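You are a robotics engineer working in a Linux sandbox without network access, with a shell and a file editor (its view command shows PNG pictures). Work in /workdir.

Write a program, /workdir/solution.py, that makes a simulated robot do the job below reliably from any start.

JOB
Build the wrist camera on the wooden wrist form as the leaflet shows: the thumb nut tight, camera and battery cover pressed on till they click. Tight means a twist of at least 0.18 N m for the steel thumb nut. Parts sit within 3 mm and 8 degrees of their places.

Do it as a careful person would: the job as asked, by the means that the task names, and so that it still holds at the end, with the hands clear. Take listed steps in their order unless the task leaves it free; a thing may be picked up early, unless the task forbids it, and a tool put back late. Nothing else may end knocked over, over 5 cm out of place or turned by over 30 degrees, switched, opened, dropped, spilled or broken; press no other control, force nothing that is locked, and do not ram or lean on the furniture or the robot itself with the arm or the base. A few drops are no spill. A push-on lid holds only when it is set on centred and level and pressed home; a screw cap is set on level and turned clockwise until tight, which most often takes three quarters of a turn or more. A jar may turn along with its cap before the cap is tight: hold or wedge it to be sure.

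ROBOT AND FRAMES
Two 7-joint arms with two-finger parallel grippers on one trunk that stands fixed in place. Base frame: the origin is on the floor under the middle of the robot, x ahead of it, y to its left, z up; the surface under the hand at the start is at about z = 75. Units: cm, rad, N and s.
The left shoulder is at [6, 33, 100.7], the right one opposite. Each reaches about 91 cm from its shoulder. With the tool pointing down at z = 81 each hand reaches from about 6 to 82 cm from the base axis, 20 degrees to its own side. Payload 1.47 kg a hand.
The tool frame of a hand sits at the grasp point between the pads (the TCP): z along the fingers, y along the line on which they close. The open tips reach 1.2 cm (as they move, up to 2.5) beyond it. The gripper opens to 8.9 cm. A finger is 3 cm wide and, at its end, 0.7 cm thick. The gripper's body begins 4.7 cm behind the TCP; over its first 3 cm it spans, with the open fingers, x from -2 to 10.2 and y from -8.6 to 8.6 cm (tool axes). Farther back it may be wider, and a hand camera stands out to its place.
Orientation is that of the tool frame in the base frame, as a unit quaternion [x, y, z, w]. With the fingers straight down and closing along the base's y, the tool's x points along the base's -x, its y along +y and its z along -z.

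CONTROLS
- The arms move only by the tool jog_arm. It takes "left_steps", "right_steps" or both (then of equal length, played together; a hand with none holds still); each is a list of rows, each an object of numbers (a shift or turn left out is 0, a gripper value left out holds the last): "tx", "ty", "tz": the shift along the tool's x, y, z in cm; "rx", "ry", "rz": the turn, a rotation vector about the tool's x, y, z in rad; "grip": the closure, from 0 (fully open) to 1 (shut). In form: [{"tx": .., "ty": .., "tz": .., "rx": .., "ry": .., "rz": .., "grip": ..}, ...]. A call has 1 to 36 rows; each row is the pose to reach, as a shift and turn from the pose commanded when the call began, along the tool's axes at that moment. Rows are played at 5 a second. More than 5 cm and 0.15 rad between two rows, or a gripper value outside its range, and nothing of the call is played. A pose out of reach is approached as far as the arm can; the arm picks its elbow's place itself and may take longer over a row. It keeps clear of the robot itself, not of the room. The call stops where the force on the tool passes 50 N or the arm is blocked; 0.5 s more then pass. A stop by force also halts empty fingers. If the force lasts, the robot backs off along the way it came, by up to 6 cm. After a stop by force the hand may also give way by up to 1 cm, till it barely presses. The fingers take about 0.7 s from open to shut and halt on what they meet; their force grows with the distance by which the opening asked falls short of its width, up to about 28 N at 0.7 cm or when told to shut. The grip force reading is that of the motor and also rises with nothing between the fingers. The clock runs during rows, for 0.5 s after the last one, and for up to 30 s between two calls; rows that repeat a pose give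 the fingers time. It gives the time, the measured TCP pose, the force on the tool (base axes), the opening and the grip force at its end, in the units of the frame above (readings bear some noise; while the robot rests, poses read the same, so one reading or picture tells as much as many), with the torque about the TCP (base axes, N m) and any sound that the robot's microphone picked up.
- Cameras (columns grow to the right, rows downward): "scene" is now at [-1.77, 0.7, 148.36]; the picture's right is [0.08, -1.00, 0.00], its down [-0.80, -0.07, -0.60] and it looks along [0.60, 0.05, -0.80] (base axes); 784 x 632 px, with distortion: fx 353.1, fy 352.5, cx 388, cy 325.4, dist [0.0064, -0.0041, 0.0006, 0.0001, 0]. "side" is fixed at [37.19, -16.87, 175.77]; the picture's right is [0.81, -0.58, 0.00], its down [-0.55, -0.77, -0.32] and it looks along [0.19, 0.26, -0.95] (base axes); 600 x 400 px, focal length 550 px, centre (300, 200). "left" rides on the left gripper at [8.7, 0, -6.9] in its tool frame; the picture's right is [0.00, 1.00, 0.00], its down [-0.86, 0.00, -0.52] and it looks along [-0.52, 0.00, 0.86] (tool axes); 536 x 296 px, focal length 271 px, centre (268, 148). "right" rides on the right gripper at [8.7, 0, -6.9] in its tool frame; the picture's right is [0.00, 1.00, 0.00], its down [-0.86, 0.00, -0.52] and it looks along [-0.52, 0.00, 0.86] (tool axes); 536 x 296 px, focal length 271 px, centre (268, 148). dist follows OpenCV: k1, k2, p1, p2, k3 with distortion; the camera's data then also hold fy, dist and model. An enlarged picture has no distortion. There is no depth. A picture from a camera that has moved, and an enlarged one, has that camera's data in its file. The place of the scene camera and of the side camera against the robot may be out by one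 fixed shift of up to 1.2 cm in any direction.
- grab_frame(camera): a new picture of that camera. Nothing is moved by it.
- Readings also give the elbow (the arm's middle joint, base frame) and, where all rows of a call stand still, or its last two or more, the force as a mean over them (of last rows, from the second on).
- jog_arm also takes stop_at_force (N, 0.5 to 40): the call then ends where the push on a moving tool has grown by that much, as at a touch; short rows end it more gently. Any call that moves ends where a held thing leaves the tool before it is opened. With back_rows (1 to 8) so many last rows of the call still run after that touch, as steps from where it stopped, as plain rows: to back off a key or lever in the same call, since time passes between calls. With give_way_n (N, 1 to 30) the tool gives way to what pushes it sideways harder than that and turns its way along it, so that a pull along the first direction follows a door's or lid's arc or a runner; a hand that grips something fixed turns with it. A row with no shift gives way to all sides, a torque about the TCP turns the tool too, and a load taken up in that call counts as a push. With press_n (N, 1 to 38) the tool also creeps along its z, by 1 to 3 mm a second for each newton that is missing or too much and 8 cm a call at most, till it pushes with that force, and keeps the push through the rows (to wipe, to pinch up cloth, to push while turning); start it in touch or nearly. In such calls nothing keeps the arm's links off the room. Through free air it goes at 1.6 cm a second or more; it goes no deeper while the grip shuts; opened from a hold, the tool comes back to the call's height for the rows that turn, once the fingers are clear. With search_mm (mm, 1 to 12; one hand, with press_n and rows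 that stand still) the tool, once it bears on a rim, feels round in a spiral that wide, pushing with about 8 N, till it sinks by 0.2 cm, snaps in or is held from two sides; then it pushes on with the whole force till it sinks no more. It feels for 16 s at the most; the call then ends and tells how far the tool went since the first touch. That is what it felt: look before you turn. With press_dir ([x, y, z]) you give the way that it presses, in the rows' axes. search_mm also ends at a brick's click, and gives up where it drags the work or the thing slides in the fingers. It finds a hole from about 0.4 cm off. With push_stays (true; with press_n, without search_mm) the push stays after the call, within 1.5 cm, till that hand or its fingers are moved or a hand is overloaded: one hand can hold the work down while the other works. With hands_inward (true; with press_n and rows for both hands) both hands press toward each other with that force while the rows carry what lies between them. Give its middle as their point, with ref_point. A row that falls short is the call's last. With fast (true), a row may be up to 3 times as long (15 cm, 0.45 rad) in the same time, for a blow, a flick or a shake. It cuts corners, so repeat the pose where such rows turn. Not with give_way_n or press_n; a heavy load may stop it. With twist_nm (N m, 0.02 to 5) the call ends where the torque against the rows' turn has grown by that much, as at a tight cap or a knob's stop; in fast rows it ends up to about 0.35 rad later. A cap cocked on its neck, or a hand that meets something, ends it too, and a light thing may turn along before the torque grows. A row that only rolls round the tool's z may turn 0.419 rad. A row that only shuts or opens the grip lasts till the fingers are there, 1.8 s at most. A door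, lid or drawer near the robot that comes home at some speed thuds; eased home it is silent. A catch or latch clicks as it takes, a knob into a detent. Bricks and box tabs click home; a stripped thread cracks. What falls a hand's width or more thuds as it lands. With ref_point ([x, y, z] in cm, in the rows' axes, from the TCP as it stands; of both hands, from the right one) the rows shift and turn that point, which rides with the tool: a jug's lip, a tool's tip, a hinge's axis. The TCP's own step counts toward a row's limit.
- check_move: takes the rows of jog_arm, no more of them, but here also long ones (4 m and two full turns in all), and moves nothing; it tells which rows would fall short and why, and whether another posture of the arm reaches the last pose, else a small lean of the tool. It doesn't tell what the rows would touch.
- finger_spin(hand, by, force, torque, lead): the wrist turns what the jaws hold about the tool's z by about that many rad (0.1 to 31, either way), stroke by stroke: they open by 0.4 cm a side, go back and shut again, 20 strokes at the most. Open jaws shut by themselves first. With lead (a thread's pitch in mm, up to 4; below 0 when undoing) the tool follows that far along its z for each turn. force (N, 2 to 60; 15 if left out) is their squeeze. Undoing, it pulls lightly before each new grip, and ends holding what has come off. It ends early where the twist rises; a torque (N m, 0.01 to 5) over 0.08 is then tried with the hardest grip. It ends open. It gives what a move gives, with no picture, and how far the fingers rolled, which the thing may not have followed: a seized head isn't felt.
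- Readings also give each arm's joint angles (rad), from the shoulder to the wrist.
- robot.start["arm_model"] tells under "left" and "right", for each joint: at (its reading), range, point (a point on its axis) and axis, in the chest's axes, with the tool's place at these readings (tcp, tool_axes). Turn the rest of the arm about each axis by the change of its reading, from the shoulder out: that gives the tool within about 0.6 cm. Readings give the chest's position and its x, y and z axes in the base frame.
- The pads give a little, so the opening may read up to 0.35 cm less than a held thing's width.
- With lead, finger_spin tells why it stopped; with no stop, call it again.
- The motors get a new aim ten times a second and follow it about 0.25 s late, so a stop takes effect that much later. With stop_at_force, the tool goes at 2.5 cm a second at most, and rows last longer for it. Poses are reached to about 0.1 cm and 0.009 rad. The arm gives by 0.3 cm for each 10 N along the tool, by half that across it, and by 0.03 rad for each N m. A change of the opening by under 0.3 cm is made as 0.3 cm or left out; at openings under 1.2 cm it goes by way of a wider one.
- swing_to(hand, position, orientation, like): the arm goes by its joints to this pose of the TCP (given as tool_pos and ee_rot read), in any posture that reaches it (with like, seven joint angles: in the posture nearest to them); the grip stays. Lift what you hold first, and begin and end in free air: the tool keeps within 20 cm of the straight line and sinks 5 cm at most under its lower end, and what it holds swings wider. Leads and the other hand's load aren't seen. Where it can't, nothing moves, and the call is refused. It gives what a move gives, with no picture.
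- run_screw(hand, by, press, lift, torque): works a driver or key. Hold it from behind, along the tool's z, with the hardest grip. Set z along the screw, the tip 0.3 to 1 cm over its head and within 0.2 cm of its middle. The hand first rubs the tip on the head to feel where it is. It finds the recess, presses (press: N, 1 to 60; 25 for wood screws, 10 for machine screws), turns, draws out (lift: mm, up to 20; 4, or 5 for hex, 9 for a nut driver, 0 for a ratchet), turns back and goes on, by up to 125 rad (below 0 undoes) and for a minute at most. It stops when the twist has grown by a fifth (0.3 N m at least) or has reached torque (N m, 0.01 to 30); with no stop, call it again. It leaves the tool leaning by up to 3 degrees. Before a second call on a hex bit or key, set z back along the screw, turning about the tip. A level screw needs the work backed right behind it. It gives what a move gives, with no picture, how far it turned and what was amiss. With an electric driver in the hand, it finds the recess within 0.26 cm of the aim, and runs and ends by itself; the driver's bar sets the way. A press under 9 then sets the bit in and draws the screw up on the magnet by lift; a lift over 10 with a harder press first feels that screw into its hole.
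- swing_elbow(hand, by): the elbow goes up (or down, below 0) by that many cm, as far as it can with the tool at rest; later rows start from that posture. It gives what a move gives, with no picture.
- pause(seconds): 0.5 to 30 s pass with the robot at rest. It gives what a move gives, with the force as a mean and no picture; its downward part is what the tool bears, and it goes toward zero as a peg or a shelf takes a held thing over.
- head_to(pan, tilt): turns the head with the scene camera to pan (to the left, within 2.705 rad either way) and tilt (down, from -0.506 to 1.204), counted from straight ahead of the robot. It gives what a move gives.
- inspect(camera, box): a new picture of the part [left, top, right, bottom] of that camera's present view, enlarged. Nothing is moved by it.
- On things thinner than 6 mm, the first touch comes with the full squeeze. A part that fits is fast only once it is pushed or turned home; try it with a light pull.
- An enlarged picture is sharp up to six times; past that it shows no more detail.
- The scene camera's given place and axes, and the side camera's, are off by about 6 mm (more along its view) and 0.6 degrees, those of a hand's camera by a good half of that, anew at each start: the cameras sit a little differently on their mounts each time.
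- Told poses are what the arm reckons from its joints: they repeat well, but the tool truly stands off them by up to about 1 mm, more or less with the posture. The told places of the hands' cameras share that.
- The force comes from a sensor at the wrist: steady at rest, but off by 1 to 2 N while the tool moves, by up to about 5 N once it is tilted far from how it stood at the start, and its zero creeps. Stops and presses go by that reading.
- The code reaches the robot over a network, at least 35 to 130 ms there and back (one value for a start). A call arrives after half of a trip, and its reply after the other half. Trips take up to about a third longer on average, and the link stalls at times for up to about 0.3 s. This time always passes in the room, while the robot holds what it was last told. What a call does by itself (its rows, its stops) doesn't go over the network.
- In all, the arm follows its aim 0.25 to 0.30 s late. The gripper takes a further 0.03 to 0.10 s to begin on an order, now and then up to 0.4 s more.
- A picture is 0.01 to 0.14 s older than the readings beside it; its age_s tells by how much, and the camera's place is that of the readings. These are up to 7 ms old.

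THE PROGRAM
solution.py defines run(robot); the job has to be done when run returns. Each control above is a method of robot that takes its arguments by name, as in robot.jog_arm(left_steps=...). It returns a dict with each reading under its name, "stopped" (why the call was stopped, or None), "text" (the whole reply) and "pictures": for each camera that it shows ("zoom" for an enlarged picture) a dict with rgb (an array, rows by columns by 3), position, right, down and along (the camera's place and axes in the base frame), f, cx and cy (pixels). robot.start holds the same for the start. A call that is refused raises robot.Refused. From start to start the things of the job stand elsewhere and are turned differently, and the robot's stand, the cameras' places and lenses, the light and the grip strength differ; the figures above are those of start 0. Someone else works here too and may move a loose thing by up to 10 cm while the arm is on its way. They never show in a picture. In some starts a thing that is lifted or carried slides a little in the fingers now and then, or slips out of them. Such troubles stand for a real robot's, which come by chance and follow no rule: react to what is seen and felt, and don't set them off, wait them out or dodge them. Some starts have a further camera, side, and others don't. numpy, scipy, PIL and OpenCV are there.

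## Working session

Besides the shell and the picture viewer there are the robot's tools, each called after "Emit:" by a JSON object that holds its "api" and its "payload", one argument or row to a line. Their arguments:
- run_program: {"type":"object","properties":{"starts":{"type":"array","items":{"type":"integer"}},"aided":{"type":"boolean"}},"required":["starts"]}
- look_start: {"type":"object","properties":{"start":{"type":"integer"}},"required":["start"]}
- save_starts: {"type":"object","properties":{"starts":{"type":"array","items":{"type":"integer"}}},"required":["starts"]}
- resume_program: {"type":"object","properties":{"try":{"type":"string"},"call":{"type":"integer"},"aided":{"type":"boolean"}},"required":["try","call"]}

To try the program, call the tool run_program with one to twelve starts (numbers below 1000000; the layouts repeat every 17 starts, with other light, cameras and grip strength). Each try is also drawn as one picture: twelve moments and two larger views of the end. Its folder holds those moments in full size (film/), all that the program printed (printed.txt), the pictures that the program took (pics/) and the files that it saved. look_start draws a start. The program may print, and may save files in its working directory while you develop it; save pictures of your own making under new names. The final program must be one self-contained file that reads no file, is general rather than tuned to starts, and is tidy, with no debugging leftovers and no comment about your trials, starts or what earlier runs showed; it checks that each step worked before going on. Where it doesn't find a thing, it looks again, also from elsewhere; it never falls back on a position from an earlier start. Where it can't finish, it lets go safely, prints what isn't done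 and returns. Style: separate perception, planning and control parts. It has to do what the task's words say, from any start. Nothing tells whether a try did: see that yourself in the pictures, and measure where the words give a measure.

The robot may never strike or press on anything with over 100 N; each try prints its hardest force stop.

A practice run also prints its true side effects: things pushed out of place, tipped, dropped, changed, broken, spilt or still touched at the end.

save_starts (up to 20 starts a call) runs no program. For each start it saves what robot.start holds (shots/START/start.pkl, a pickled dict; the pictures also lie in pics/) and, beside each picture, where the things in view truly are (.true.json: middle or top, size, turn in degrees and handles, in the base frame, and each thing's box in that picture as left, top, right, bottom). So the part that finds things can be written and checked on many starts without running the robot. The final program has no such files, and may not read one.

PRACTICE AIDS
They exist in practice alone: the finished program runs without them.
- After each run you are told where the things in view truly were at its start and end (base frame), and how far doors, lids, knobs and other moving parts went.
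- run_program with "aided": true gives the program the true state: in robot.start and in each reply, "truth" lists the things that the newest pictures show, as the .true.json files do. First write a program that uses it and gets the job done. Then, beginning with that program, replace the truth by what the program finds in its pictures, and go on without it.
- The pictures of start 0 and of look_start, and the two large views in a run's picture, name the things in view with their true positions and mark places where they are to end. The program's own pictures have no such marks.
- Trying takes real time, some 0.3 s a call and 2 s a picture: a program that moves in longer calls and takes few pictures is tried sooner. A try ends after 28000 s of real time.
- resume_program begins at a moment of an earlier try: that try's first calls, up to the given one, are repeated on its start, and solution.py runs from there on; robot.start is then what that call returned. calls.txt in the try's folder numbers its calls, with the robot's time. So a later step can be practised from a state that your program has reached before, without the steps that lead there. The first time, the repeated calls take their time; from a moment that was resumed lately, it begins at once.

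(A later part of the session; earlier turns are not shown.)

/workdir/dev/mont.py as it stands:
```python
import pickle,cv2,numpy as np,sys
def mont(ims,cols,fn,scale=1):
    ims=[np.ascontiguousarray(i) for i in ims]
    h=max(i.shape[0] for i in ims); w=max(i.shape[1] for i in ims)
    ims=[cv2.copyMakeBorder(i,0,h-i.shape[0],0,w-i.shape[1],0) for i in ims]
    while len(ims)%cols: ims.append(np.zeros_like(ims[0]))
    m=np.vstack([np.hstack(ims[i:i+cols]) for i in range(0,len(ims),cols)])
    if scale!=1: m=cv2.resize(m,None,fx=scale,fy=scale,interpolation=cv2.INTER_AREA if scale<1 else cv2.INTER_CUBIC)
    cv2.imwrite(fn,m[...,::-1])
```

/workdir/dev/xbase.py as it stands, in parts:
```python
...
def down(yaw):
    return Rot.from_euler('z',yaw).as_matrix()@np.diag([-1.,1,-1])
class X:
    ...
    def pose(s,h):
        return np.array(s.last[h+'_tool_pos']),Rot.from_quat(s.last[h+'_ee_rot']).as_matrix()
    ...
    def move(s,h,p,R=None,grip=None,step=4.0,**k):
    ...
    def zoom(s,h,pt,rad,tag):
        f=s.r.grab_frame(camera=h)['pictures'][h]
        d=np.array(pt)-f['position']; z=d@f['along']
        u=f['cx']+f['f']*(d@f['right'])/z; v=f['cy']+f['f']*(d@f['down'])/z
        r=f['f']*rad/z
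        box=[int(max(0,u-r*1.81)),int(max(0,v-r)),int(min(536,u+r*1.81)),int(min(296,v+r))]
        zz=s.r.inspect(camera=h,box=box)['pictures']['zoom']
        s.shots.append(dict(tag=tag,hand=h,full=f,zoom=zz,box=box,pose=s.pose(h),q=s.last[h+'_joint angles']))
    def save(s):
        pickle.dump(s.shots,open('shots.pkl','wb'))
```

View /workdir/pics/m1.png

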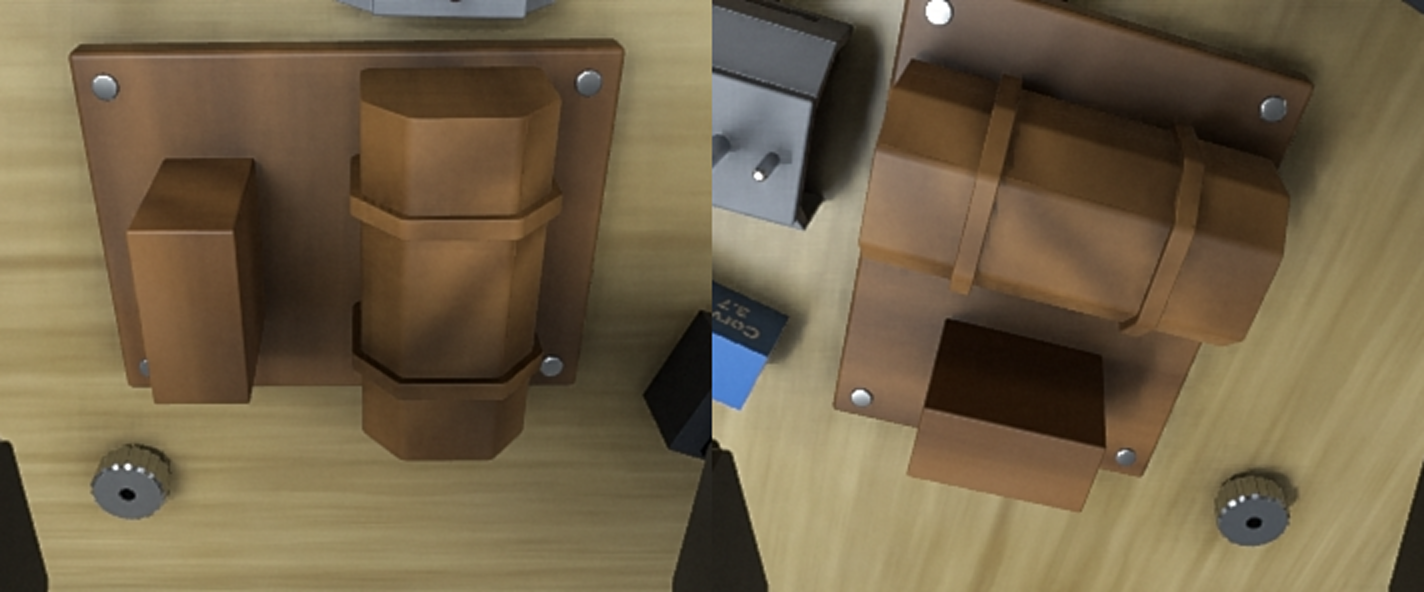

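```bash
cd /workdir/dev; python3 - <<'E'
import pickle,numpy as np
np.set_printoptions(precision=2,suppress=True)
S=pickle.load(open('ring0.pkl','rb'))
for s in S[::5]:
    p,R=s['pose']; f=s['full']
    print(s['hand'],R.T@(f['position']-p),np.round(R.T@f['along']*1000),np.round(R.T@f['right']*1000),s['q'])
F=[s for s in S if s['tag']=='form']
def ray(z,u,v):
    d=z['along']+z['right']*(u-z['cx'])/z['f']+z['down']*(v-z['cy'])/z['f']; return z['position'],d/np.linalg.norm(d)
def tri(rs):
    A=sum(np.eye(3)-np.outer(d,d) for o,d in rs); b=sum((np.eye(3)-np.outer(d,d))@o for o,d in rs); return np.linalg.solve(A,b)
def t(n,a,b): print(n,tri([ray(F[0]['zoom'],a[0]/2+90,a[1]/2),ray(F[5]['zoom'],(b[0]-712)/2+90,b[1]/2)]))
t('s-+',(589,83),(938,11));t('s++',(551,366),(1273,108));t('s--',(104,87),(862,397))
t('b--',(70,55),(834,408));t('b+-',(128,386),(1142,477));t('b++',(577,384),(1312,82))
t('p--',(128,232),(908,475));t('p-+',(233,231),(925,406));t('p++',(249,402),(1105,447));t('p+-',(153,403),(1082,512))
t('pb-+',(254,159),(946,320))
t('w top - +',(524,117),(877,143));t('w top - -',(411,117),(860,242));t('w top + -',(400,460),(1242,342));t('w top + +',(492,459),(1283,252))
t('w sh - +',(560,98),(893,97));t('w sh + +',(524,428),(1288,195))
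t('rib1 out +',(524,217),(980,165));t('rib1 in +',(522,240),(998,168));t('rib2 in +',(500,384),(1173,218));t('rib2 out +',(498,397),(1194,226))
E
```

```text
left [ 8.63 -0.08 -6.83] [-518.   -0.  855.] [  -0. 1000.    0.] [1.888, -0.986, -1.63, 2.107, -1.077, 1.239, -2.386]
left [ 8.53  0.04 -6.88] [-517.    1.  856.] [  -1. 1000.   -1.] [2.34, -0.284, -2.29, 2.189, -0.309, 0.78, 2.114]
left [ 8.7  -0.11 -6.85] [-518.    2.  855.] [   3. 1000.   -0.] [2.145, -0.67, -1.539, 2.314, -0.812, 1.028, -1.026]
left [ 8.74  0.09 -6.86] [-517.   -1.  856.] [  -1. 1000.    1.] [2.876, -0.572, -2.073, 1.754, -0.552, 1.148, 0.838]
left [ 8.71  0.1  -6.86] [-516.    0.  856.] [   2. 1000.    1.] [2.731, -0.99, -2.026, 1.421, -0.897, 1.285, 0.625]
left [ 8.71 -0.12 -6.87] [-517.   -1.  856.] [   0. 1000.    1.] [3.058, -1.087, -1.733, 1.236, -1.058, 1.588, -1.023]
right [ 8.63 -0.01 -6.89] [-519.    2.  855.] [   2. 1000.   -1.] [2.697, -0.503, -2.061, 2.087, -0.579, 0.892, -2.169]
right [ 8.66  0.03 -6.89] [-516.    2.  856.] [   2. 1000.   -2.] [2.531, -1.562, -1.375, 1.99, -1.48, 1.751, -0.469]
right [ 8.65 -0.01 -6.88] [-519.    1.  855.] [   1. 1000.    0.] [2.95, -1.236, -1.946, 1.065, -1.089, 1.429, 2.909]
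right [ 8.69 -0.02 -6.86] [-517.    0.  856.] [   0. 1000.   -0.] [2.475, -0.853, -2.147, 1.632, -0.785, 1.105, 0.689]
right [ 8.72 -0.05 -6.89] [-517.    1.  856.] [   1. 1000.   -1.] [3.06, -1.182, -1.686, 1.012, -1.183, 1.681, 1.075]
s-+ [53.65  6.16 75.78]
s++ [63.72  6.24 75.82]
s-- [53.78 -8.03 75.55]
b-- [52.86 -8.9  75.46]
b+- [64.85 -8.89 75.47]
b++ [64.51  7.26 75.81]
p-- [56.02 -6.49 80.57]
p-+ [56.01 -3.77 80.51]
p++ [61.52 -3.71 80.59]
p+- [61.65 -6.56 80.5 ]
pb-+ [55.99 -3.74 75.78]
w top - + [53.2   3.57 79.86]
w top - - [53.21  0.75 79.92]
w top + - [64.19  0.75 80.15]
w top + + [64.23  3.66 80.01]
w sh - + [53.16  4.57 78.86]
w sh + + [64.12  4.83 78.74]
rib1 out + [55.84  3.81 80.06]
rib1 in + [56.36  3.84 80.18]
rib2 in + [61.14  3.7  80.07]
rib2 out + [61.71  3.67 80.02]
```

```bash
cd /workdir/dev; cat > fitlib.py <<'E'
import numpy as np, cv2
from scipy.spatial import ConvexHull
from scipy.spatial.transform import Rotation as Rot

def frame(R=None,p=(0,0,0)):
    T=np.eye(4)
    if R is not None: T[:3,:3]=R
    T[:3,3]=p
    return T
def twist(v): return frame(Rot.from_rotvec(v[3:6]).as_matrix(),v[:3])
def flat(x,y,z,yaw): return twist([x,y,z,0,0,yaw])
def inv(T): return frame(T[:3,:3].T,-T[:3,:3].T@T[:3,3])
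def apply(T,X): return np.asarray(X)@T[:3,:3].T+T[:3,3]

class Model:
    def __init__(s): s.solids=[]; s.seg=[]; s.tag=[]; s.cur=''
    def line(s,a,b,r=0.): s.seg.append(np.r_[a,b,r]); s.tag.append(s.cur)
    def path(s,P,closed=False):
        for i in range(len(P)-(not closed)): s.line(P[i],P[(i+1)%len(P)])
    def rect(s,x0,x1,y0,y1,z): s.path([(x0,y0,z),(x1,y0,z),(x1,y1,z),(x0,y1,z)],True)
    def solid(s,P): s.solids.append(np.array(P,float))
    def block(s,x0,x1,y0,y1,z0,z1): s.solid([(x,y,z) for x in (x0,x1) for y in (y0,y1) for z in (z0,z1)])
    def box(s,x0,x1,y0,y1,z0,z1,foot=True):
        s.block(x0,x1,y0,y1,z0,z1); s.rect(x0,x1,y0,y1,z1)
        c=s.cur
        if foot:
            s.cur=c+'_foot'; s.rect(x0,x1,y0,y1,z0); s.cur=c
        for x in (x0,x1):
            for y in (y0,y1): s.line((x,y,z0),(x,y,z1))
    def circle(s,c,r,n,axis=2):
        a=np.arange(n)*2*np.pi/n; P=np.zeros((n,3)); k=[i for i in range(3) if i!=axis]
        P[:,k[0]]=r*np.cos(a); P[:,k[1]]=r*np.sin(a); return P+c
    def ring(s,c,r,n=16,axis=2): s.path(s.circle(c,r/np.cos(np.pi/n),n,axis),True)
    def rod(s,a,b,r,axis=2):
        s.solid(np.r_[s.circle(a,r*.96,12,axis),s.circle(b,r*.96,12,axis)]); s.line(a,b,r); s.line(a,b,-r)
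    def layout(s,step=0.2):
        S=np.array(s.seg); L=np.linalg.norm(S[:,3:6]-S[:,:3],axis=1); n=np.maximum(1,np.round(L/step)).astype(int)
        return np.repeat(np.arange(len(S)),n),np.concatenate([(np.arange(k)+.5)/k for k in n])
    def samples(s,lay):
        S=np.array(s.seg)[lay[0]]; D=S[:,3:6]-S[:,:3]
        return S[:,:3]+D*lay[1][:,None],D/np.linalg.norm(D,axis=1)[:,None],S[:,6]
    def planes(s): return [np.unique(np.round(ConvexHull(P).equations,6),axis=0) for P in s.solids]

def hidden(planes,X,C,eps=0.02):
    out=np.zeros(len(X),bool); V=C-X
    for E in planes:
        a=X@E[:,:3].T+E[:,3]+eps; b=V@E[:,:3].T
        with np.errstate(all='ignore'): t=-a/b
        lo=np.max(np.where(b<0,t,0),axis=1); hi=np.min(np.where(b>=0,t,1),axis=1)
        out|=np.maximum(lo,0)<np.minimum(hi,1)
    return out

class View:
    def __init__(s,pic,hand=None):
        s.rgb=pic['rgb']; s.f=pic['f']; s.c=np.array([pic['cx'],pic['cy']]); s.hand=hand
        R=np.c_[pic['right'],pic['down'],pic['along']]; u,_,vt=np.linalg.svd(R)
        s.T=frame(u@vt,pic['position']); s.cache={}
    def img(s,b):
        if b not in s.cache:
            s.cache[b]=cv2.GaussianBlur(np.log(s.rgb.astype(np.float32)+25),(0,0),b)
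        return s.cache[b]
    def px(s,Xc): return s.c-0.5+s.f*Xc[:,:2]/Xc[:,2:]

def placed(X,D,r,C):
    w=np.cross(D,X-C); return X+r[:,None]*w/np.linalg.norm(w,axis=1)[:,None]

def match(view,Tco,X,D,r,planes,reach):
    """Tco camera<-object. returns idx, target px, normal, weight"""
    C=inv(Tco)[:3,3]; P=placed(X,D,r,C); Pc=apply(Tco,P); u=view.px(Pc)
    t=view.px(Pc+0.01*D@Tco[:3,:3].T)-u; ln=np.linalg.norm(t,axis=1); t/=ln[:,None]; n=np.c_[-t[:,1],t[:,0]]
    h,w=view.rgb.shape[:2]; ppc=view.f/np.median(Pc[:,2])
    ok=(u[:,0]>3)&(u[:,0]<w-4)&(u[:,1]>3)&(u[:,1]<h-4)&(ln>0.002*ppc)&~hidden(planes,P,C)
    i=np.flatnonzero(ok); u,t,n=u[i],t[i],n[i]
    if len(i)==0: return i,u,n,np.zeros(0),np.zeros(0)
    L=max(3.,reach*ppc); st=max(0.5,L/20); k=int(np.ceil(L/st)); o=np.arange(-k-1,k+2)*st
    im=view.img(0.7 if st<0.9 else 1.4)
    al=np.linspace(-1,1,5)*max(1.5,0.07*ppc)
    G=(u[:,None,None]+o[None,:,None,None]*n[:,None,None]+al[None,None,:,None]*t[:,None,None]).astype(np.float32).reshape(len(i),-1,2)
    pr=cv2.remap(im,G,None,cv2.INTER_LINEAR,borderMode=cv2.BORDER_REPLICATE).reshape(len(i),len(o),5,3).mean(2)
    g=np.linalg.norm(pr[:,2:]-pr[:,:-2],axis=2)/(2*st); o=o[1:-1]
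    pk=np.zeros_like(g); pk[:,1:-1]=np.where((g[:,1:-1]>=g[:,:-2])&(g[:,1:-1]>g[:,2:]),g[:,1:-1],0)
    s=pk**2/(pk**2+0.04**2)*(pk**.25)*np.exp(-.5*(o/(L*.5))**2)
    j=np.clip(s.argmax(1),1,len(o)-2); a=np.arange(len(i))
    g0,g1,g2=g[a,j-1],g[a,j],g[a,j+1]
    d=o[j]+st*np.clip(.5*(g0-g2)/np.minimum(g0-2*g1+g2,-1e-9),-.5,.5)
    return i,u+d[:,None]*n,n,pk[a,j]**2/(pk[a,j]**2+0.04**2),d/ppc

def draw(view,Tco,X,D,r,planes,k=2,col=(255,0,0),im=None):
    if im is None: im=cv2.resize((255*(view.rgb/255.)**.75).astype(np.uint8),None,fx=k,fy=k,interpolation=cv2.INTER_CUBIC)
    C=inv(Tco)[:3,3]; P=placed(X,D,r,C); u=view.px(apply(Tco,P))[~hidden(planes,P,C)]
    for q in u:
        if abs(q).max()<5000: cv2.circle(im,tuple(int(v) for v in np.round(((q+.5)*k-.5)*16)),16,col,-1,cv2.LINE_AA,4)
    return im
E
cat > pmodels.py <<'E'
from fitlib import *
def form(p):
    m=Model(); bx,y0,y1,bz=p['bx'],p['y0'],p['y1'],p['bz']
    m.cur='base'; m.box(-bx,bx,y0,y1,0,bz)
    m.cur='screw'
    for x in (-p['sx'],p['sx']):
        for y in (p['sy0'],p['sy1']): m.ring((x,y,p['sz']),p['sr'],12)
    m.cur='post'; m.box(-p['px'],p['px'],p['py0'],p['py1'],bz,p['pz'])
    def prof(a,b,c,d): return [(-a,bz),(-a,c),(-b,d),(b,d),(a,c),(a,bz)]
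    W=prof(p['wa'],p['wb'],p['wc'],p['wd']); L=p['wl']
    m.cur='wrist'; m.solid([(x,y,z) for x in (-L,L) for y,z in W])
    for x in (-L,L): m.path([(x,y,z) for y,z in W[1:5]])
    for y,z in W[1:5]: m.line((-L,y,z),(L,y,z))
    Rb=prof(p['ra'],p['rb'],p['rc'],p['rd']); m.cur='rib'
    for s in (-1,1):
        m.solid([(s*x,y,z) for x in (p['r0'],p['r1']) for y,z in Rb])
        for x in (p['r0'],p['r1']): m.path([(s*x,y,z) for y,z in Rb[1:5]])
    return m
FORM=dict(bx=6,y0=-11.1,y1=5.0,bz=0.8,sx=5.0,sy0=-10.2,sy1=4.0,sz=0.9,sr=0.38,px=2.8,py0=-8.7,py1=-5.95,pz=5.55,wa=2.6,wb=1.45,wc=3.8,wd=5.0,wl=5.5,ra=2.85,rb=1.55,rc=3.9,rd=5.25,r0=2.4,r1=2.9)
def marker(p):
    m=Model(); a=p['a']; m.cur='box'; m.box(-a,a,-a,a,0,p['h']); m.cur='hole'
    m.ring((0,0,p['h']),p['r0'])
    for s in (-1,1): m.ring((0,s*p['d'],p['h']),p['r1'])
    m.cur='tag'; t=p['t']
    for s in (-1,1):
        m.path([(s*a,y,z) for y,z in ((-t,p['t0']),(t,p['t0']),(t,p['t1']),(-t,p['t1']))],True)
        m.path([(y,s*a,z) for y,z in ((-t,p['t0']),(t,p['t0']),(t,p['t1']),(-t,p['t1']))],True)
    return m
MARKER=dict(a=2.2,h=3.2,r0=0.38,r1=0.29,d=1.4,t=1.17,t0=0.43,t1=2.77)
def battery(p):
    m=Model(); m.box(-p['a'],p['a'],-p['b'],p['b'],0,p['h']); return m
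BATTERY=dict(a=1.3,b=2.1,h=2.7)
def cover(p):
    m=Model(); m.cur='box'; m.box(-p['a'],p['a'],-p['b'],p['b'],0,p['h']); m.cur='tag'
    for t in (p['t0'],p['t1']): m.rect(-t,t,-t,t,p['h2'])
    return m
COVER=dict(a=2.0,b=2.8,h=1.55,h2=1.6,t0=1.5,t1=1.15)
def nut(p):
    m=Model(); h=p['h']; m.ring((0,0,h),p['r0']); m.ring((0,0,h),p['r1'],32)
    m.solid(np.r_[m.circle((0,0,0),1.3,12),m.circle((0,0,h),1.25,12)]); return m
NUT=dict(h=1.5,r0=0.31,r1=1.25)
def cuff(p):
    m=Model(); a,b,c,d,L,w=p['a'],p['b'],p['c'],p['d'],p['l'],p['w']
    m.cur='top'; m.block(-b,b,-L,L,d-0.3,d); m.rect(-b,b,-L,L,d)
    for s in (-1,1):
        m.cur='side'
        m.block(s*(a-w),s*a,-L,L,0,c); m.solid([(s*x,y,z) for y in (-L,L) for x,z in ((a,c),(p['b2'],p['d2']),(b-.2,d-.3),(a-w,c-.1))])
        m.line((s*a,-L,c),(s*a,L,c))
        for y in (-L,L): m.path([(s*a,y,0),(s*a,y,c),(s*p['b2'],y,p['d2'])])
        m.cur='_foot'; m.line((s*a,-L,0),(s*a,L,0))
        m.cur='pin'; m.rod((0,s*p['py'],d),(0,s*p['py'],p['pz']),p['pr'])
    m.cur='stud'; m.rod((0,0,d),(0,0,p['sz']),p['sr']); m.cur='tip'; m.ring((0,0,p['tz']),p['tr'],12)
    return m
CUFF=dict(a=3.0,b=1.7,c=2.0,d=3.5,l=2.2,w=0.3,b2=1.75,d2=3.4,py=1.4,pz=4.6,pr=0.2,sz=8.7,sr=0.3,tz=8.8,tr=0.22)
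def bracket(p):
    m=Model(); x0,x1,x2,t,a,b,h,w=[p[k] for k in 'x0 x1 x2 t a b h w'.split()]
    m.cur='tongue'; m.block(x0,x1,-a,a,0,t); m.block(x1,x2,-b,b,0,t)
    m.path([(x1,-a,t),(x0,-a,t),(x0,a,t),(x1,a,t)])
    m.cur='_foot'; m.path([(x1,-b,0),(x1,-a,0),(x0,-a,0),(x0,a,0),(x1,a,0),(x1,b,0),(x2,b,0),(x2,-b,0)],True)
    m.cur='hole'; m.ring((0,0,t),p['r0'])
    for s in (-1,1): m.ring((0,s*p['d'],t),p['r1'])
    n0,n1=x1+p['n'],x2-p['n']; m.cur='tray'
    m.block(x1,x1+w,-b,b,0,h); m.block(x2-w,x2,-b,b,0,h); m.block(x1,x2,b-w,b,0,h)
    m.block(x1,n0,-b,-b+w,0,h); m.block(n1,x2,-b,-b+w,0,h)
    m.path([(n0,-b,h),(x1,-b,h),(x1,b,h),(x2,b,h),(x2,-b,h),(n1,-b,h)])
    m.cur='inner'; m.path([(n0,-b+w,h),(x1+w,-b+w,h),(x1+w,b-w,h),(x2-w,b-w,h),(x2-w,-b+w,h),(n1,-b+w,h)])
    m.cur='tray'
    for x in (x1,x2):
        for y in (-b,b): m.line((x,y,0),(x,y,h))
    m.cur='notch'
    for x in (n0,n1): m.path([(x,-b,t),(x,-b,h),(x,-b+w,h),(x,-b+w,t)])
    m.line((n0,-b,t),(n1,-b,t))
    m.cur='floor'; m.path([(x1+w,-b+w,t),(x1+w,b-w,t),(x2-w,b-w,t),(x2-w,-b+w,t)])
    return m
BRACKET=dict(x0=-2.0,x1=4.8,x2=9.5,t=0.4,a=2.1,b=3.85,h=1.7,w=0.25,r0=0.38,r1=0.29,d=1.4,n=1.1)
def body(p):
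    m=Model(); a,b,h=p['a'],p['b'],p['h']; ia,ib,oa,ob,k,fz=[p[k] for k in 'ia ib oa ob k fz'.split()]
    m.cur='box'; m.box(-a,a,-b,b,0,h); m.solids=[]
    m.block(-a,a,-b,b,0,fz)
    for s in (-1,1):
        m.block(s*ia,s*a,-b,b,0,h); m.block(-a,a,s*ib,s*b,0,h); m.block(s*ia,s*oa,-ob,ob,0,k); m.block(-oa,oa,s*ib,s*ob,0,k)
    m.cur='rim'; m.rect(-ia,ia,-ib,ib,k); m.cur='rimo'; m.rect(-oa,oa,-ob,ob,k)
    m.cur='tag'; t=p['t']
    for s in (-1,1): m.path([(s*a,y,z) for y,z in ((-t,p['t0']),(t,p['t0']),(t,p['t1']),(-t,p['t1']))],True)
    m.cur='pad'
    for s in (-1,1): m.rect(s*p['c0'],s*p['c1'],-p['cy'],p['cy'],fz)
    m.cur='lens'; m.rod((0,-b,p['lz']),(0,-p['ll'],p['lz']),p['lr'],1); m.ring((0,-p['ll'],p['lz']),p['lr'],20,1)
    return m
BODY=dict(a=2.0,b=3.5,h=3.0,ia=1.4,ib=2.2,oa=1.65,ob=2.45,k=3.5,fz=1.2,t=0.8,t0=0.9,t1=2.5,c0=0.3,c1=0.8,cy=0.3,lz=1.6,ll=4.2,lr=1.0)
E
cat > bundle.py <<'E'
from pmodels import *
from mont import *
np.set_printoptions(precision=3,suppress=True,linewidth=160)
MOUNT=frame(np.array([[0,-0.8551,-0.5184],[1,0,0],[0,-0.5184,0.8551]]),[8.65,0,-6.87])
u_,_,v_=np.linalg.svd(MOUNT[:3,:3]); MOUNT[:3,:3]=u_@v_
def bundle(objs,cal,free,reaches,use='cam',pervw=0,skip=(),verbose=True):
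    """objs: dict name-> dict(fn,p,pose[4],views). free: list of keys"""
    def get(k):
        if k[0]=='cal': return cal[k[1]][k[2]]
        if k[0]=='pose': return objs[k[1]]['pose'][k[2]]
        if k[0]=='vw': return objs[k[1]]['views'][k[2]].off[k[3]]
        return objs[k[1]]['p'][k[2]]
    def put(k,v):
        if k[0]=='cal': cal[k[1]][k[2]]=v
        elif k[0]=='pose': objs[k[1]]['pose'][k[2]]=v
        elif k[0]=='vw': objs[k[1]]['views'][k[2]].off[k[3]]=v
        else: objs[k[1]]['p'][k[2]]=v
    def Tco(o,v):
        T=v.T if use=='cam' else v.Ttool@MOUNT
        return inv(frame(None,v.off)@T@twist(cal[v.hand]))@flat(*o['pose'])
    free=list(free); x0={k:get(k) for k in free}
    if pervw:
        for n,o in objs.items():
            for i in range(len(o['views'])):
                for a in range(3): free.append(('vw',n,i,a)); x0[free[-1]]=0
    for o in objs.values(): o['lay']=o['fn'](o['p']).layout()
    for reach in reaches:
        M={}
        for n,o in objs.items():
            m=o['fn'](o['p']); X,D,r=m.samples(o['lay']); pl=m.planes(); tg=np.array(m.tag)[o['lay'][0]]
            M[n]=[]
            for v in o['views']:
                i,q,nn,w,d=match(v,Tco(o,v),X,D,r,pl,reach)
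                w=w/(1+(d/(reach*.35))**2)*np.array([not any(s in t for s in skip) for t in tg[i]])
                M[n].append((i,q,nn,w,d))
        def res(n):
            o=objs[n]; X,D,r=o['fn'](o['p']).samples(o['lay']); out=[]
            for v,(i,q,nn,w,d) in zip(o['views'],M[n]):
                T=Tco(o,v); Pc=apply(T,placed(X[i],D[i],r[i],inv(T)[:3,3]))
                out.append(np.sqrt(w)*((v.px(Pc)-q)*nn).sum(1)*Pc[:,2]/v.f/0.03)
            return np.concatenate(out)
        r0={n:res(n) for n in objs}; H=np.zeros((len(free),)*2); g=np.zeros(len(free))
        for n in objs:
            ks=[j for j,k in enumerate(free) if k[0]=='cal' or k[1]==n]; J=[]
            for j in ks:
                k=free[j]; v=get(k); put(k,v+1e-4); J.append((res(n)-r0[n])/1e-4); put(k,v)
            J=np.array(J).T; H[np.ix_(ks,ks)]+=J.T@J; g[ks]+=J.T@r0[n]
        for j,k in enumerate(free):
            s=pervw/3 if k[0]=='vw' else (0.01 if k[0]=='cal' and k[2]>2 else 0.3)
            H[j,j]+=1/s**2; g[j]+=(get(k)-x0[k])/s**2
        dx=-np.linalg.solve(H,g)
        for k,d in zip(free,dx): put(k,get(k)+d)
    for n,o in objs.items():
        o['T']=[Tco(o,v) for v in o['views']]
        if verbose:
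            print(n,np.array(o['pose'][:3]),round(np.degrees(o['pose'][3]),2),'rms',[round(float(np.sqrt((w*d*d).sum()/w.sum())),3) for i,q,nn,w,d in M[n]])
            if any(k[0]=='p' and k[1]==n for k in free): print('   ',{k:round(float(v),3) for k,v in o['p'].items()})
    if verbose: print(cal)
def show(o,idx,k=2):
    m=o['fn'](o['p']); X,D,r=m.samples(m.layout())
    return [draw(o['views'][i],o['T'][i],X,D,r,m.planes(),k)[:,90*k:446*k] for i in idx]
def load(fn,tag):
    out=[]
    for s in pickle.load(open(fn,'rb')):
        if s['tag']==tag:
            v=View(s['zoom'],s['hand']); v.Ttool=frame(s['pose'][1],s['pose'][0]); v.off=np.zeros(3); v.q=s['q']; out.append(v)
    return out
E
cat > b1.py <<'E'
from bundle import *
r=np.radians
def O(fn,p,tag,*pose): return dict(fn=fn,p=dict(p),pose=list(pose),views=load('ring0.pkl',tag))
P=lambda *ns:[('pose',n,i) for n in ns for i in (0,1,3)]
C=lambda h:[('cal',h,i) for i in range(6)]
for use in ('tool','cam'):
    A=dict(marker=O(marker,MARKER,'marker block',53.5,31.6,75,r(98)),battery=O(battery,BATTERY,'camera battery',48,-6.7,75,r(-105)),cover=O(cover,COVER,'battery cover',65.5,-28,75,r(135)),nut=O(nut,NUT,'steel thumb nut',69.3,-9.6,75,0))
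    cal=dict(left=np.zeros(6),right=np.zeros(6))
    bundle(A,cal,P(*A)+C('left')+C('right'),[.6,.6,.4,.4,.3,.2,.2,.15,.15,.15],use)
B=dict(form=O(form,FORM,'form',58.7,2.2,75,0),cuff=O(cuff,CUFF,'wrist cuff',48.8,1.7,75,r(-91)),bracket=O(bracket,BRACKET,'camera bracket',47.4,13.1,75,r(172)),body=O(body,BODY,'camera body',65.0,13.9,75,r(159)))
bundle(B,cal,P(*B),[.6,.4,.3,.2],use)
A.update(B)
pickle.dump((A,cal),open('b1.pkl','wb'))
mont(show(A['form'],[0])+show(A['cuff'],[1])+show(A['bracket'],[0])+show(A['body'],[1]),2,'../pics/m1.png')
E
python3 b1.py
```

```text
marker [53.559 31.713 75.   ] 98.75 rms [0.029, 0.022, 0.018, 0.042, 0.026, 0.016]
battery [47.914 -6.625 75.   ] -102.94 rms [0.023, 0.041, 0.015, 0.032, 0.022, 0.023]
cover [ 65.419 -27.912  75.   ] 137.56 rms [0.017, 0.021, 0.019, 0.025, 0.041, 0.021]
nut [69.206 -9.5   75.   ] 2.87 rms [0.053, 0.031, 0.031, 0.029, 0.03, 0.034]
{'left': array([-0.11 ,  0.45 , -0.32 ,  0.011, -0.002, -0.01 ]), 'right': array([-0.423,  0.129, -0.025, -0.001,  0.021, -0.033])}
marker [53.637 31.631 75.   ] 97.06 rms [0.016, 0.019, 0.021, 0.019, 0.025, 0.024]
battery [47.968 -6.596 75.   ] -103.91 rms [0.025, 0.028, 0.019, 0.022, 0.019, 0.021]
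cover [ 65.46  -27.892  75.   ] 136.43 rms [0.017, 0.021, 0.013, 0.017, 0.017, 0.028]
nut [69.25  -9.467 75.   ] 1.56 rms [0.037, 0.032, 0.032, 0.031, 0.033, 0.033]
{'left': array([ 0.161,  0.431, -0.287,  0.007, -0.018,  0.014]), 'right': array([-0.201,  0.139, -0.03 , -0.001,  0.008, -0.019])}
form [58.611  2.169 75.   ] -0.0 rms [0.085, 0.07, 0.063, 0.058, 0.071, 0.063, 0.056, 0.058, 0.055, 0.069, 0.073, 0.067]
cuff [48.927  1.672 75.   ] -91.74 rms [0.077, 0.06, 0.049, 0.062, 0.038, 0.04]
bracket [47.547 12.953 75.   ] 170.9 rms [0.04, 0.028, 0.042, 0.036, 0.04, 0.041]
body [65.106 13.839 75.   ] 158.69 rms [0.059, 0.042, 0.05, 0.052, 0.064, 0.055]
{'left': array([ 0.161,  0.431, -0.287,  0.007, -0.018,  0.014]), 'right': array([-0.201,  0.139, -0.03 , -0.001,  0.008, -0.019])}
```

View /workdir/pics/m1.png

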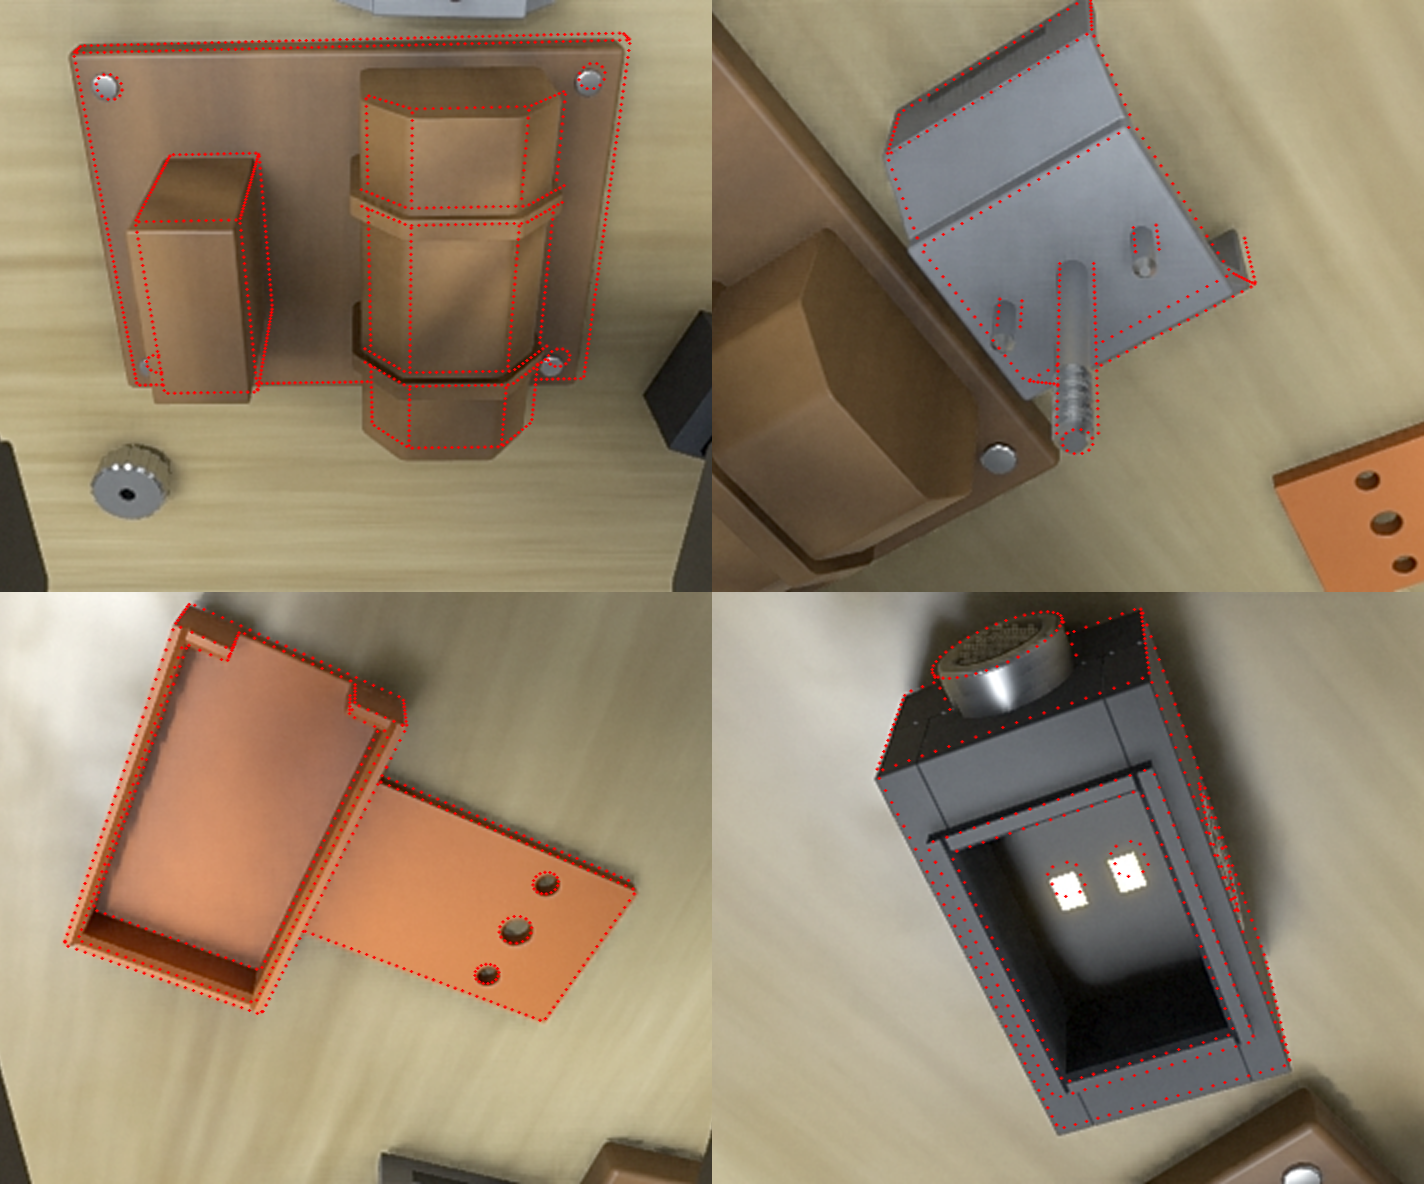

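```bash
cd /workdir/dev && cat > e3.py <<'E'
def run(robot):
    x=X(robot)
    T={t['name']:t for t in robot.start['truth']}
    cam=np.array([8.7,0,-6.9]); al=np.array([-0.5184,0,0.8551])
    yaw={'left':0.,'right':0.}
    def turn(h,p,y,tilt):
        while abs(y-yaw[h])>2.5:
            yaw[h]+=2*np.sign(y-yaw[h]); x.move(h,x.pose(h)[0],down(yaw[h]))
        yaw[h]=y
        r=x.move(h,p,down(y)@Rot.from_euler('y',tilt).as_matrix())
        if r['stopped']: print(y,r['stopped'])
    def ring(h,tag,c,rad,hh,yaws):
        for i,(y,tilt,side) in enumerate(yaws):
            R=down(y)@Rot.from_euler('y',tilt).as_matrix()
            p=np.array(c)-R@(cam+al*hh+[0,side,0])
            turn(h,p,y,tilt)
            x.zoom(h,c,rad,tag)
    def up(h):
        p,R=x.pose(h); turn(h,[p[0],p[1],98],yaw[h],0)
    x.move('right',[35,-40,105],down(0))
    F=[58.6,-0.5,78]
    for h,lst in (('left',[('marker block',3.6,19),('camera bracket',6.5,22),('wrist cuff',5.0,24),('camera body',4.6,20),('form',10,27)]),
                  ('right',[('camera battery',3,19),('steel thumb nut',2,18),('battery cover',3.6,18),('form',10,27)])):
        Y=[(0.3,-0.4,0),(0.5,0.3,0),(1.0,0,5),(1.57,-0.35,0),(2.2,0,-5),(2.8,0.3,0),(3.5,0,4),(4.2,0,-4),(4.7,-0.35,0)]
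        for n,rad,d in lst:
            c=T[n]['centre'] if n in T else F
            up(h); x.move(h,[c[0],c[1],98])
            ring(h,n,c,rad,d,Y); Y=Y[::-1]
        up(h)
        x.move(h,[35,40 if h=='left' else -40,105])
    x.save()
E
cat xbase.py e3.py > ../solution.py
```

```text
(no output)
```

Emit:
{"api": "run_program", "payload": {
  "starts": [0],
  "aided": true
}}

```text
start 0: the program ran to its end; ended at 225 s after 266 calls; force stops 0; side effects: none; picture: runs/006_start0/film.png
truly, at the start (base frame, cm): wrist cuff middle [48.8, 1.7, 79.4], turned -91.0 degrees; camera bracket middle [43.7, 13.6, 75.8], turned 172.0 degrees; marker block middle [53.5, 31.6, 76.6], turned 98.0 degrees; camera battery middle [48.0, -6.7, 76.3], turned -105.0 degrees; steel thumb nut middle [69.3, -9.6, 75.7], turned -105.0 degrees; camera body middle [65.1, 14.2, 76.7], turned 159.0 degrees; battery cover middle [65.5, -28.0, 75.8], turned 135.0 degrees; charging box lid middle [62.5, -39.5, 76.7], turned 0.0 degrees
truly, at the end (base frame, cm): wrist cuff middle [48.8, 1.7, 79.4], turned -91.0 degrees; camera bracket middle [43.7, 13.6, 75.8], turned 172.0 degrees; marker block middle [53.5, 31.6, 76.6], turned 98.0 degrees; camera battery middle [48.0, -6.7, 76.3], turned -105.0 degrees; steel thumb nut middle [69.3, -9.6, 75.7], turned -105.0 degrees; camera body middle [65.1, 14.2, 76.7], turned 159.0 degrees; battery cover middle [65.5, -28.0, 75.8], turned 135.0 degrees; drive card middle [40.0, 57.3, 77.1], turned 0.0 degrees; memory stick middle [40.0, 60.9, 77.4], turned -90.0 degrees; cooler fan middle [28.5, 60.0, 75.6], turned -100.0 degrees; black thumb nut middle [50.0, 58.5, 75.7], turned 90.0 degrees; card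 holder middle [40.0, 63.5, 76.0], turned -90.0 degrees; charging box lid middle [62.5, -39.5, 76.7], turned 0.0 degrees; black thumb nut middle [55.5, 58.5, 75.7], turned 90.0 degrees; charging box middle [57.0, -62.0, 79.1], turned -90.0 degrees; heat sink middle [28.5, 70.0, 76.0], turned -84.0 degrees
```

```bash
cd /workdir/dev; cp ../runs/006_start0/shots.pkl ring1.pkl; cat > b2.py <<'E'
from bundle import *
A,cal=pickle.load(open('b1.pkl','rb'))
tags=dict(marker='marker block',battery='camera battery',cover='battery cover',nut='steel thumb nut',form='form',cuff='wrist cuff',bracket='camera bracket',body='camera body')
for n in A: A[n]['views']=load('ring1.pkl',tags[n])+load('ring0.pkl',tags[n])
P=lambda *ns:[('pose',n,i) for n in ns for i in (0,1,3)]
C=lambda h:[('cal',h,i) for i in range(6)]
D=lambda *ns:[('p',n,k) for n in ns for k in A[n]['p']]
S={n:A[n] for n in ('marker','battery','cover','nut','bracket')}
bundle(S,cal,P(*S)+C('left')+C('right'),[.4,.3,.2,.15,.15],'cam')
A['form']['p'].update(pz=5.95,wd=5.45,wc=4.2,rc=4.3,rd=5.7,bz=1.0,sz=1.1,y1=4.9)
A['cuff']['p'].update(d=3.8,d2=3.6,c=2.3,pz=4.9)
S={n:A[n] for n in ('form','cuff','body')}
bundle(S,cal,P(*S)+D(*S),[.5,.4,.3,.3,.2,.2,.15],'cam',pervw=0.05)
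bundle(A,cal,P(*A)+D(*A),[.15,.12,.1,.1],'cam',pervw=0.05,skip=('foot',))
for n in A: print(n,np.array([v.off for v in A[n]['views']]).std(0),np.array([v.off for v in A[n]['views']]).mean(0))
for o in A.values():
    for v in o['views']: v.cache={}
pickle.dump((A,cal),open('b2.pkl','wb'))
mont(show(A['form'],[0,3])+show(A['cuff'],[0,8])+show(A['body'],[0,3]),2,'../pics/m1.png')
E
time python3 b2.py
```

```text
marker [53.635 31.637 75.   ] 97.86 rms [0.03, 0.019, 0.025, 0.029, 0.02, 0.025, 0.02, 0.019, 0.02, 0.02, 0.02, 0.022, 0.018, 0.022, 0.027]
battery [48.008 -6.636 75.   ] -104.7 rms [0.034, 0.061, 0.039, 0.023, 0.022, 0.022, 0.024, 0.022, 0.041, 0.016, 0.021, 0.034, 0.038, 0.034, 0.036]
cover [ 65.488 -27.909  75.   ] 135.41 rms [0.077, 0.054, 0.046, 0.046, 0.045, 0.037, 0.049, 0.046, 0.062, 0.059, 0.026, 0.02, 0.023, 0.033, 0.04]
nut [69.292 -9.458 75.   ] 6.56 rms [0.048, 0.043, 0.039, 0.042, 0.038, 0.04, 0.051, 0.06, 0.041, 0.051, 0.029, 0.025, 0.037, 0.041, 0.04]
bracket [47.57  13.008 75.   ] 171.78 rms [0.036, 0.023, 0.025, 0.03, 0.028, 0.033, 0.03, 0.036, 0.036, 0.036, 0.027, 0.028, 0.026, 0.039, 0.034]
{'left': array([-0.005,  0.406, -0.232,  0.006, -0.008,  0.002]), 'right': array([-0.106,  0.349, -0.006,  0.013,  0.002, -0.004])}
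form [58.581  2.057 75.   ] 0.07 rms [0.033, 0.024, 0.021, 0.022, 0.031, 0.032, 0.034, 0.035, 0.03, 0.042, 0.04, 0.04, 0.042, 0.035, 0.034, 0.03, 0.033, 0.039, 0.027, 0.026, 0.025, 0.023, 0.034, 0.026, 0.031, 0.031, 0.034, 0.03, 0.038, 0.038]
    {'bx': 5.987, 'y0': -10.996, 'y1': 4.988, 'bz': 1.023, 'sx': 5.018, 'sy0': -10.028, 'sy1': 4.018, 'sz': 1.176, 'sr': 0.341, 'px': 2.774, 'py0': -8.563, 'py1': -5.832, 'pz': 6.109, 'wa': 2.572, 'wb': 1.419, 'wc': 4.136, 'wd': 5.516, 'wl': 5.493, 'ra': 1.646, 'rb': 1.308, 'rc': 5.492, 'rd': 5.807, 'r0': 2.338, 'r1': 2.856}
cuff [48.935  1.658 75.   ] -91.3 rms [0.018, 0.019, 0.013, 0.013, 0.012, 0.014, 0.012, 0.013, 0.017, 0.02, 0.015, 0.012, 0.016, 0.013, 0.019]
    {'a': 3.003, 'b': 1.881, 'c': 2.052, 'd': 3.895, 'l': 2.182, 'w': 0.3, 'b2': 1.761, 'd2': 3.702, 'py': 1.399, 'pz': 4.957, 'pr': 0.197, 'sz': 8.973, 'sr': 0.282, 'tz': 8.8, 'tr': 0.22}
body [65.128 13.836 75.   ] 159.5 rms [0.022, 0.02, 0.02, 0.021, 0.019, 0.023, 0.017, 0.018, 0.02, 0.024, 0.022, 0.02, 0.024, 0.014, 0.019]
    {'a': 2.001, 'b': 3.496, 'h': 3.108, 'ia': 1.442, 'ib': 2.243, 'oa': 1.667, 'ob': 2.434, 'k': 3.428, 'fz': 1.536, 't': 0.851, 't0': 1.12, 't1': 2.729, 'c0': 0.286, 'c1': 0.717, 'cy': 0.316, 'lz': 1.404, 'll': 4.171, 'lr': 0.946}
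{'left': array([-0.005,  0.406, -0.232,  0.006, -0.008,  0.002]), 'right': array([-0.106,  0.349, -0.006,  0.013,  0.002, -0.004])}
marker [53.634 31.639 75.   ] 97.84 rms [0.014, 0.01, 0.012, 0.01, 0.006, 0.01, 0.013, 0.012, 0.011, 0.007, 0.011, 0.012, 0.013, 0.014, 0.008]
    {'a': 2.195, 'h': 3.185, 'r0': 0.366, 'r1': 0.276, 'd': 1.397, 't': 1.167, 't0': 0.374, 't1': 2.71}
battery [48.01  -6.635 75.   ] -104.86 rms [0.019, 0.023, 0.01, 0.012, 0.012, 0.012, 0.012, 0.012, 0.012, 0.017, 0.011, 0.007, 0.009, 0.008, 0.011]
    {'a': 1.292, 'b': 2.111, 'h': 2.69}
cover [ 65.495 -27.921  75.   ] 135.48 rms [0.034, 0.022, 0.023, 0.021, 0.023, 0.021, 0.015, 0.016, 0.026, 0.017, 0.016, 0.011, 0.013, 0.014, 0.018]
    {'a': 1.985, 'b': 2.786, 'h': 1.549, 'h2': 1.631, 't0': 1.497, 't1': 1.169}
nut [69.303 -9.46  75.   ] 6.92 rms [0.012, 0.008, 0.008, 0.012, 0.007, 0.008, 0.008, 0.015, 0.026, 0.014, 0.01, 0.011, 0.013, 0.012, 0.011]
    {'h': 1.533, 'r0': 0.33, 'r1': 1.293}
form [58.585  2.071 75.   ] 0.06 rms [0.027, 0.018, 0.017, 0.017, 0.026, 0.027, 0.03, 0.029, 0.026, 0.034, 0.032, 0.034, 0.037, 0.027, 0.029, 0.023, 0.028, 0.034, 0.024, 0.022, 0.021, 0.02, 0.028, 0.021, 0.026, 0.026, 0.03, 0.026, 0.03, 0.031]
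    {'bx': 6.004, 'y0': -11.021, 'y1': 5.002, 'bz': 0.945, 'sx': 5.026, 'sy0': -10.055, 'sy1': 4.026, 'sz': 1.106, 'sr': 0.342, 'px': 2.782, 'py0': -8.583, 'py1': -5.839, 'pz': 6.043, 'wa': 2.576, 'wb': 1.425, 'wc': 4.07, 'wd': 5.451, 'wl': 5.505, 'ra': 1.614, 'rb': 1.385, 'rc': 5.682, 'rd': 5.76, 'r0': 2.337, 'r1': 2.87}
cuff [48.936  1.658 75.   ] -91.3 rms [0.015, 0.015, 0.012, 0.012, 0.011, 0.012, 0.01, 0.01, 0.015, 0.016, 0.012, 0.012, 0.012, 0.01, 0.015]
    {'a': 3.003, 'b': 1.88, 'c': 2.06, 'd': 3.903, 'l': 2.183, 'w': 0.3, 'b2': 1.721, 'd2': 3.752, 'py': 1.398, 'pz': 4.988, 'pr': 0.197, 'sz': 9.174, 'sr': 0.282, 'tz': 8.8, 'tr': 0.22}
bracket [47.599 13.003 75.   ] 171.81 rms [0.025, 0.02, 0.021, 0.025, 0.022, 0.024, 0.022, 0.024, 0.022, 0.024, 0.02, 0.023, 0.02, 0.021, 0.021]
    {'x0': -1.995, 'x1': 4.85, 'x2': 9.532, 't': 0.407, 'a': 2.105, 'b': 3.839, 'h': 1.695, 'w': 0.222, 'r0': 0.37, 'r1': 0.277, 'd': 1.403, 'n': 1.146}
body [65.128 13.832 75.   ] 159.49 rms [0.012, 0.013, 0.013, 0.012, 0.012, 0.014, 0.011, 0.01, 0.012, 0.013, 0.013, 0.014, 0.012, 0.006, 0.008]
    {'a': 1.993, 'b': 3.486, 'h': 3.187, 'ia': 1.438, 'ib': 2.235, 'oa': 1.652, 'ob': 2.449, 'k': 3.507, 'fz': 1.619, 't': 0.854, 't0': 1.207, 't1': 2.806, 'c0': 0.285, 'c1': 0.715, 'cy': 0.315, 'lz': 1.49, 'll': 4.158, 'lr': 0.946}
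{'left': array([-0.005,  0.406, -0.232,  0.006, -0.008,  0.002]), 'right': array([-0.106,  0.349, -0.006,  0.013,  0.002, -0.004])}
marker [0.017 0.016 0.007] [ 0. -0. -0.]
battery [0.039 0.019 0.018] [-0. -0. -0.]
cover [0.04  0.037 0.042] [-0.  0. -0.]
nut [0.038 0.029 0.023] [-0.  0. -0.]
form [0.094 0.087 0.076] [-0. -0. -0.]
cuff [0.017 0.014 0.012] [-0. -0. -0.]
bracket [0.024 0.012 0.026] [-0.  0. -0.]
body [0.018 0.014 0.017] [ 0.  0. -0.]
real	0m16.594s
user	0m18.751s
sys	0m0.728s
```

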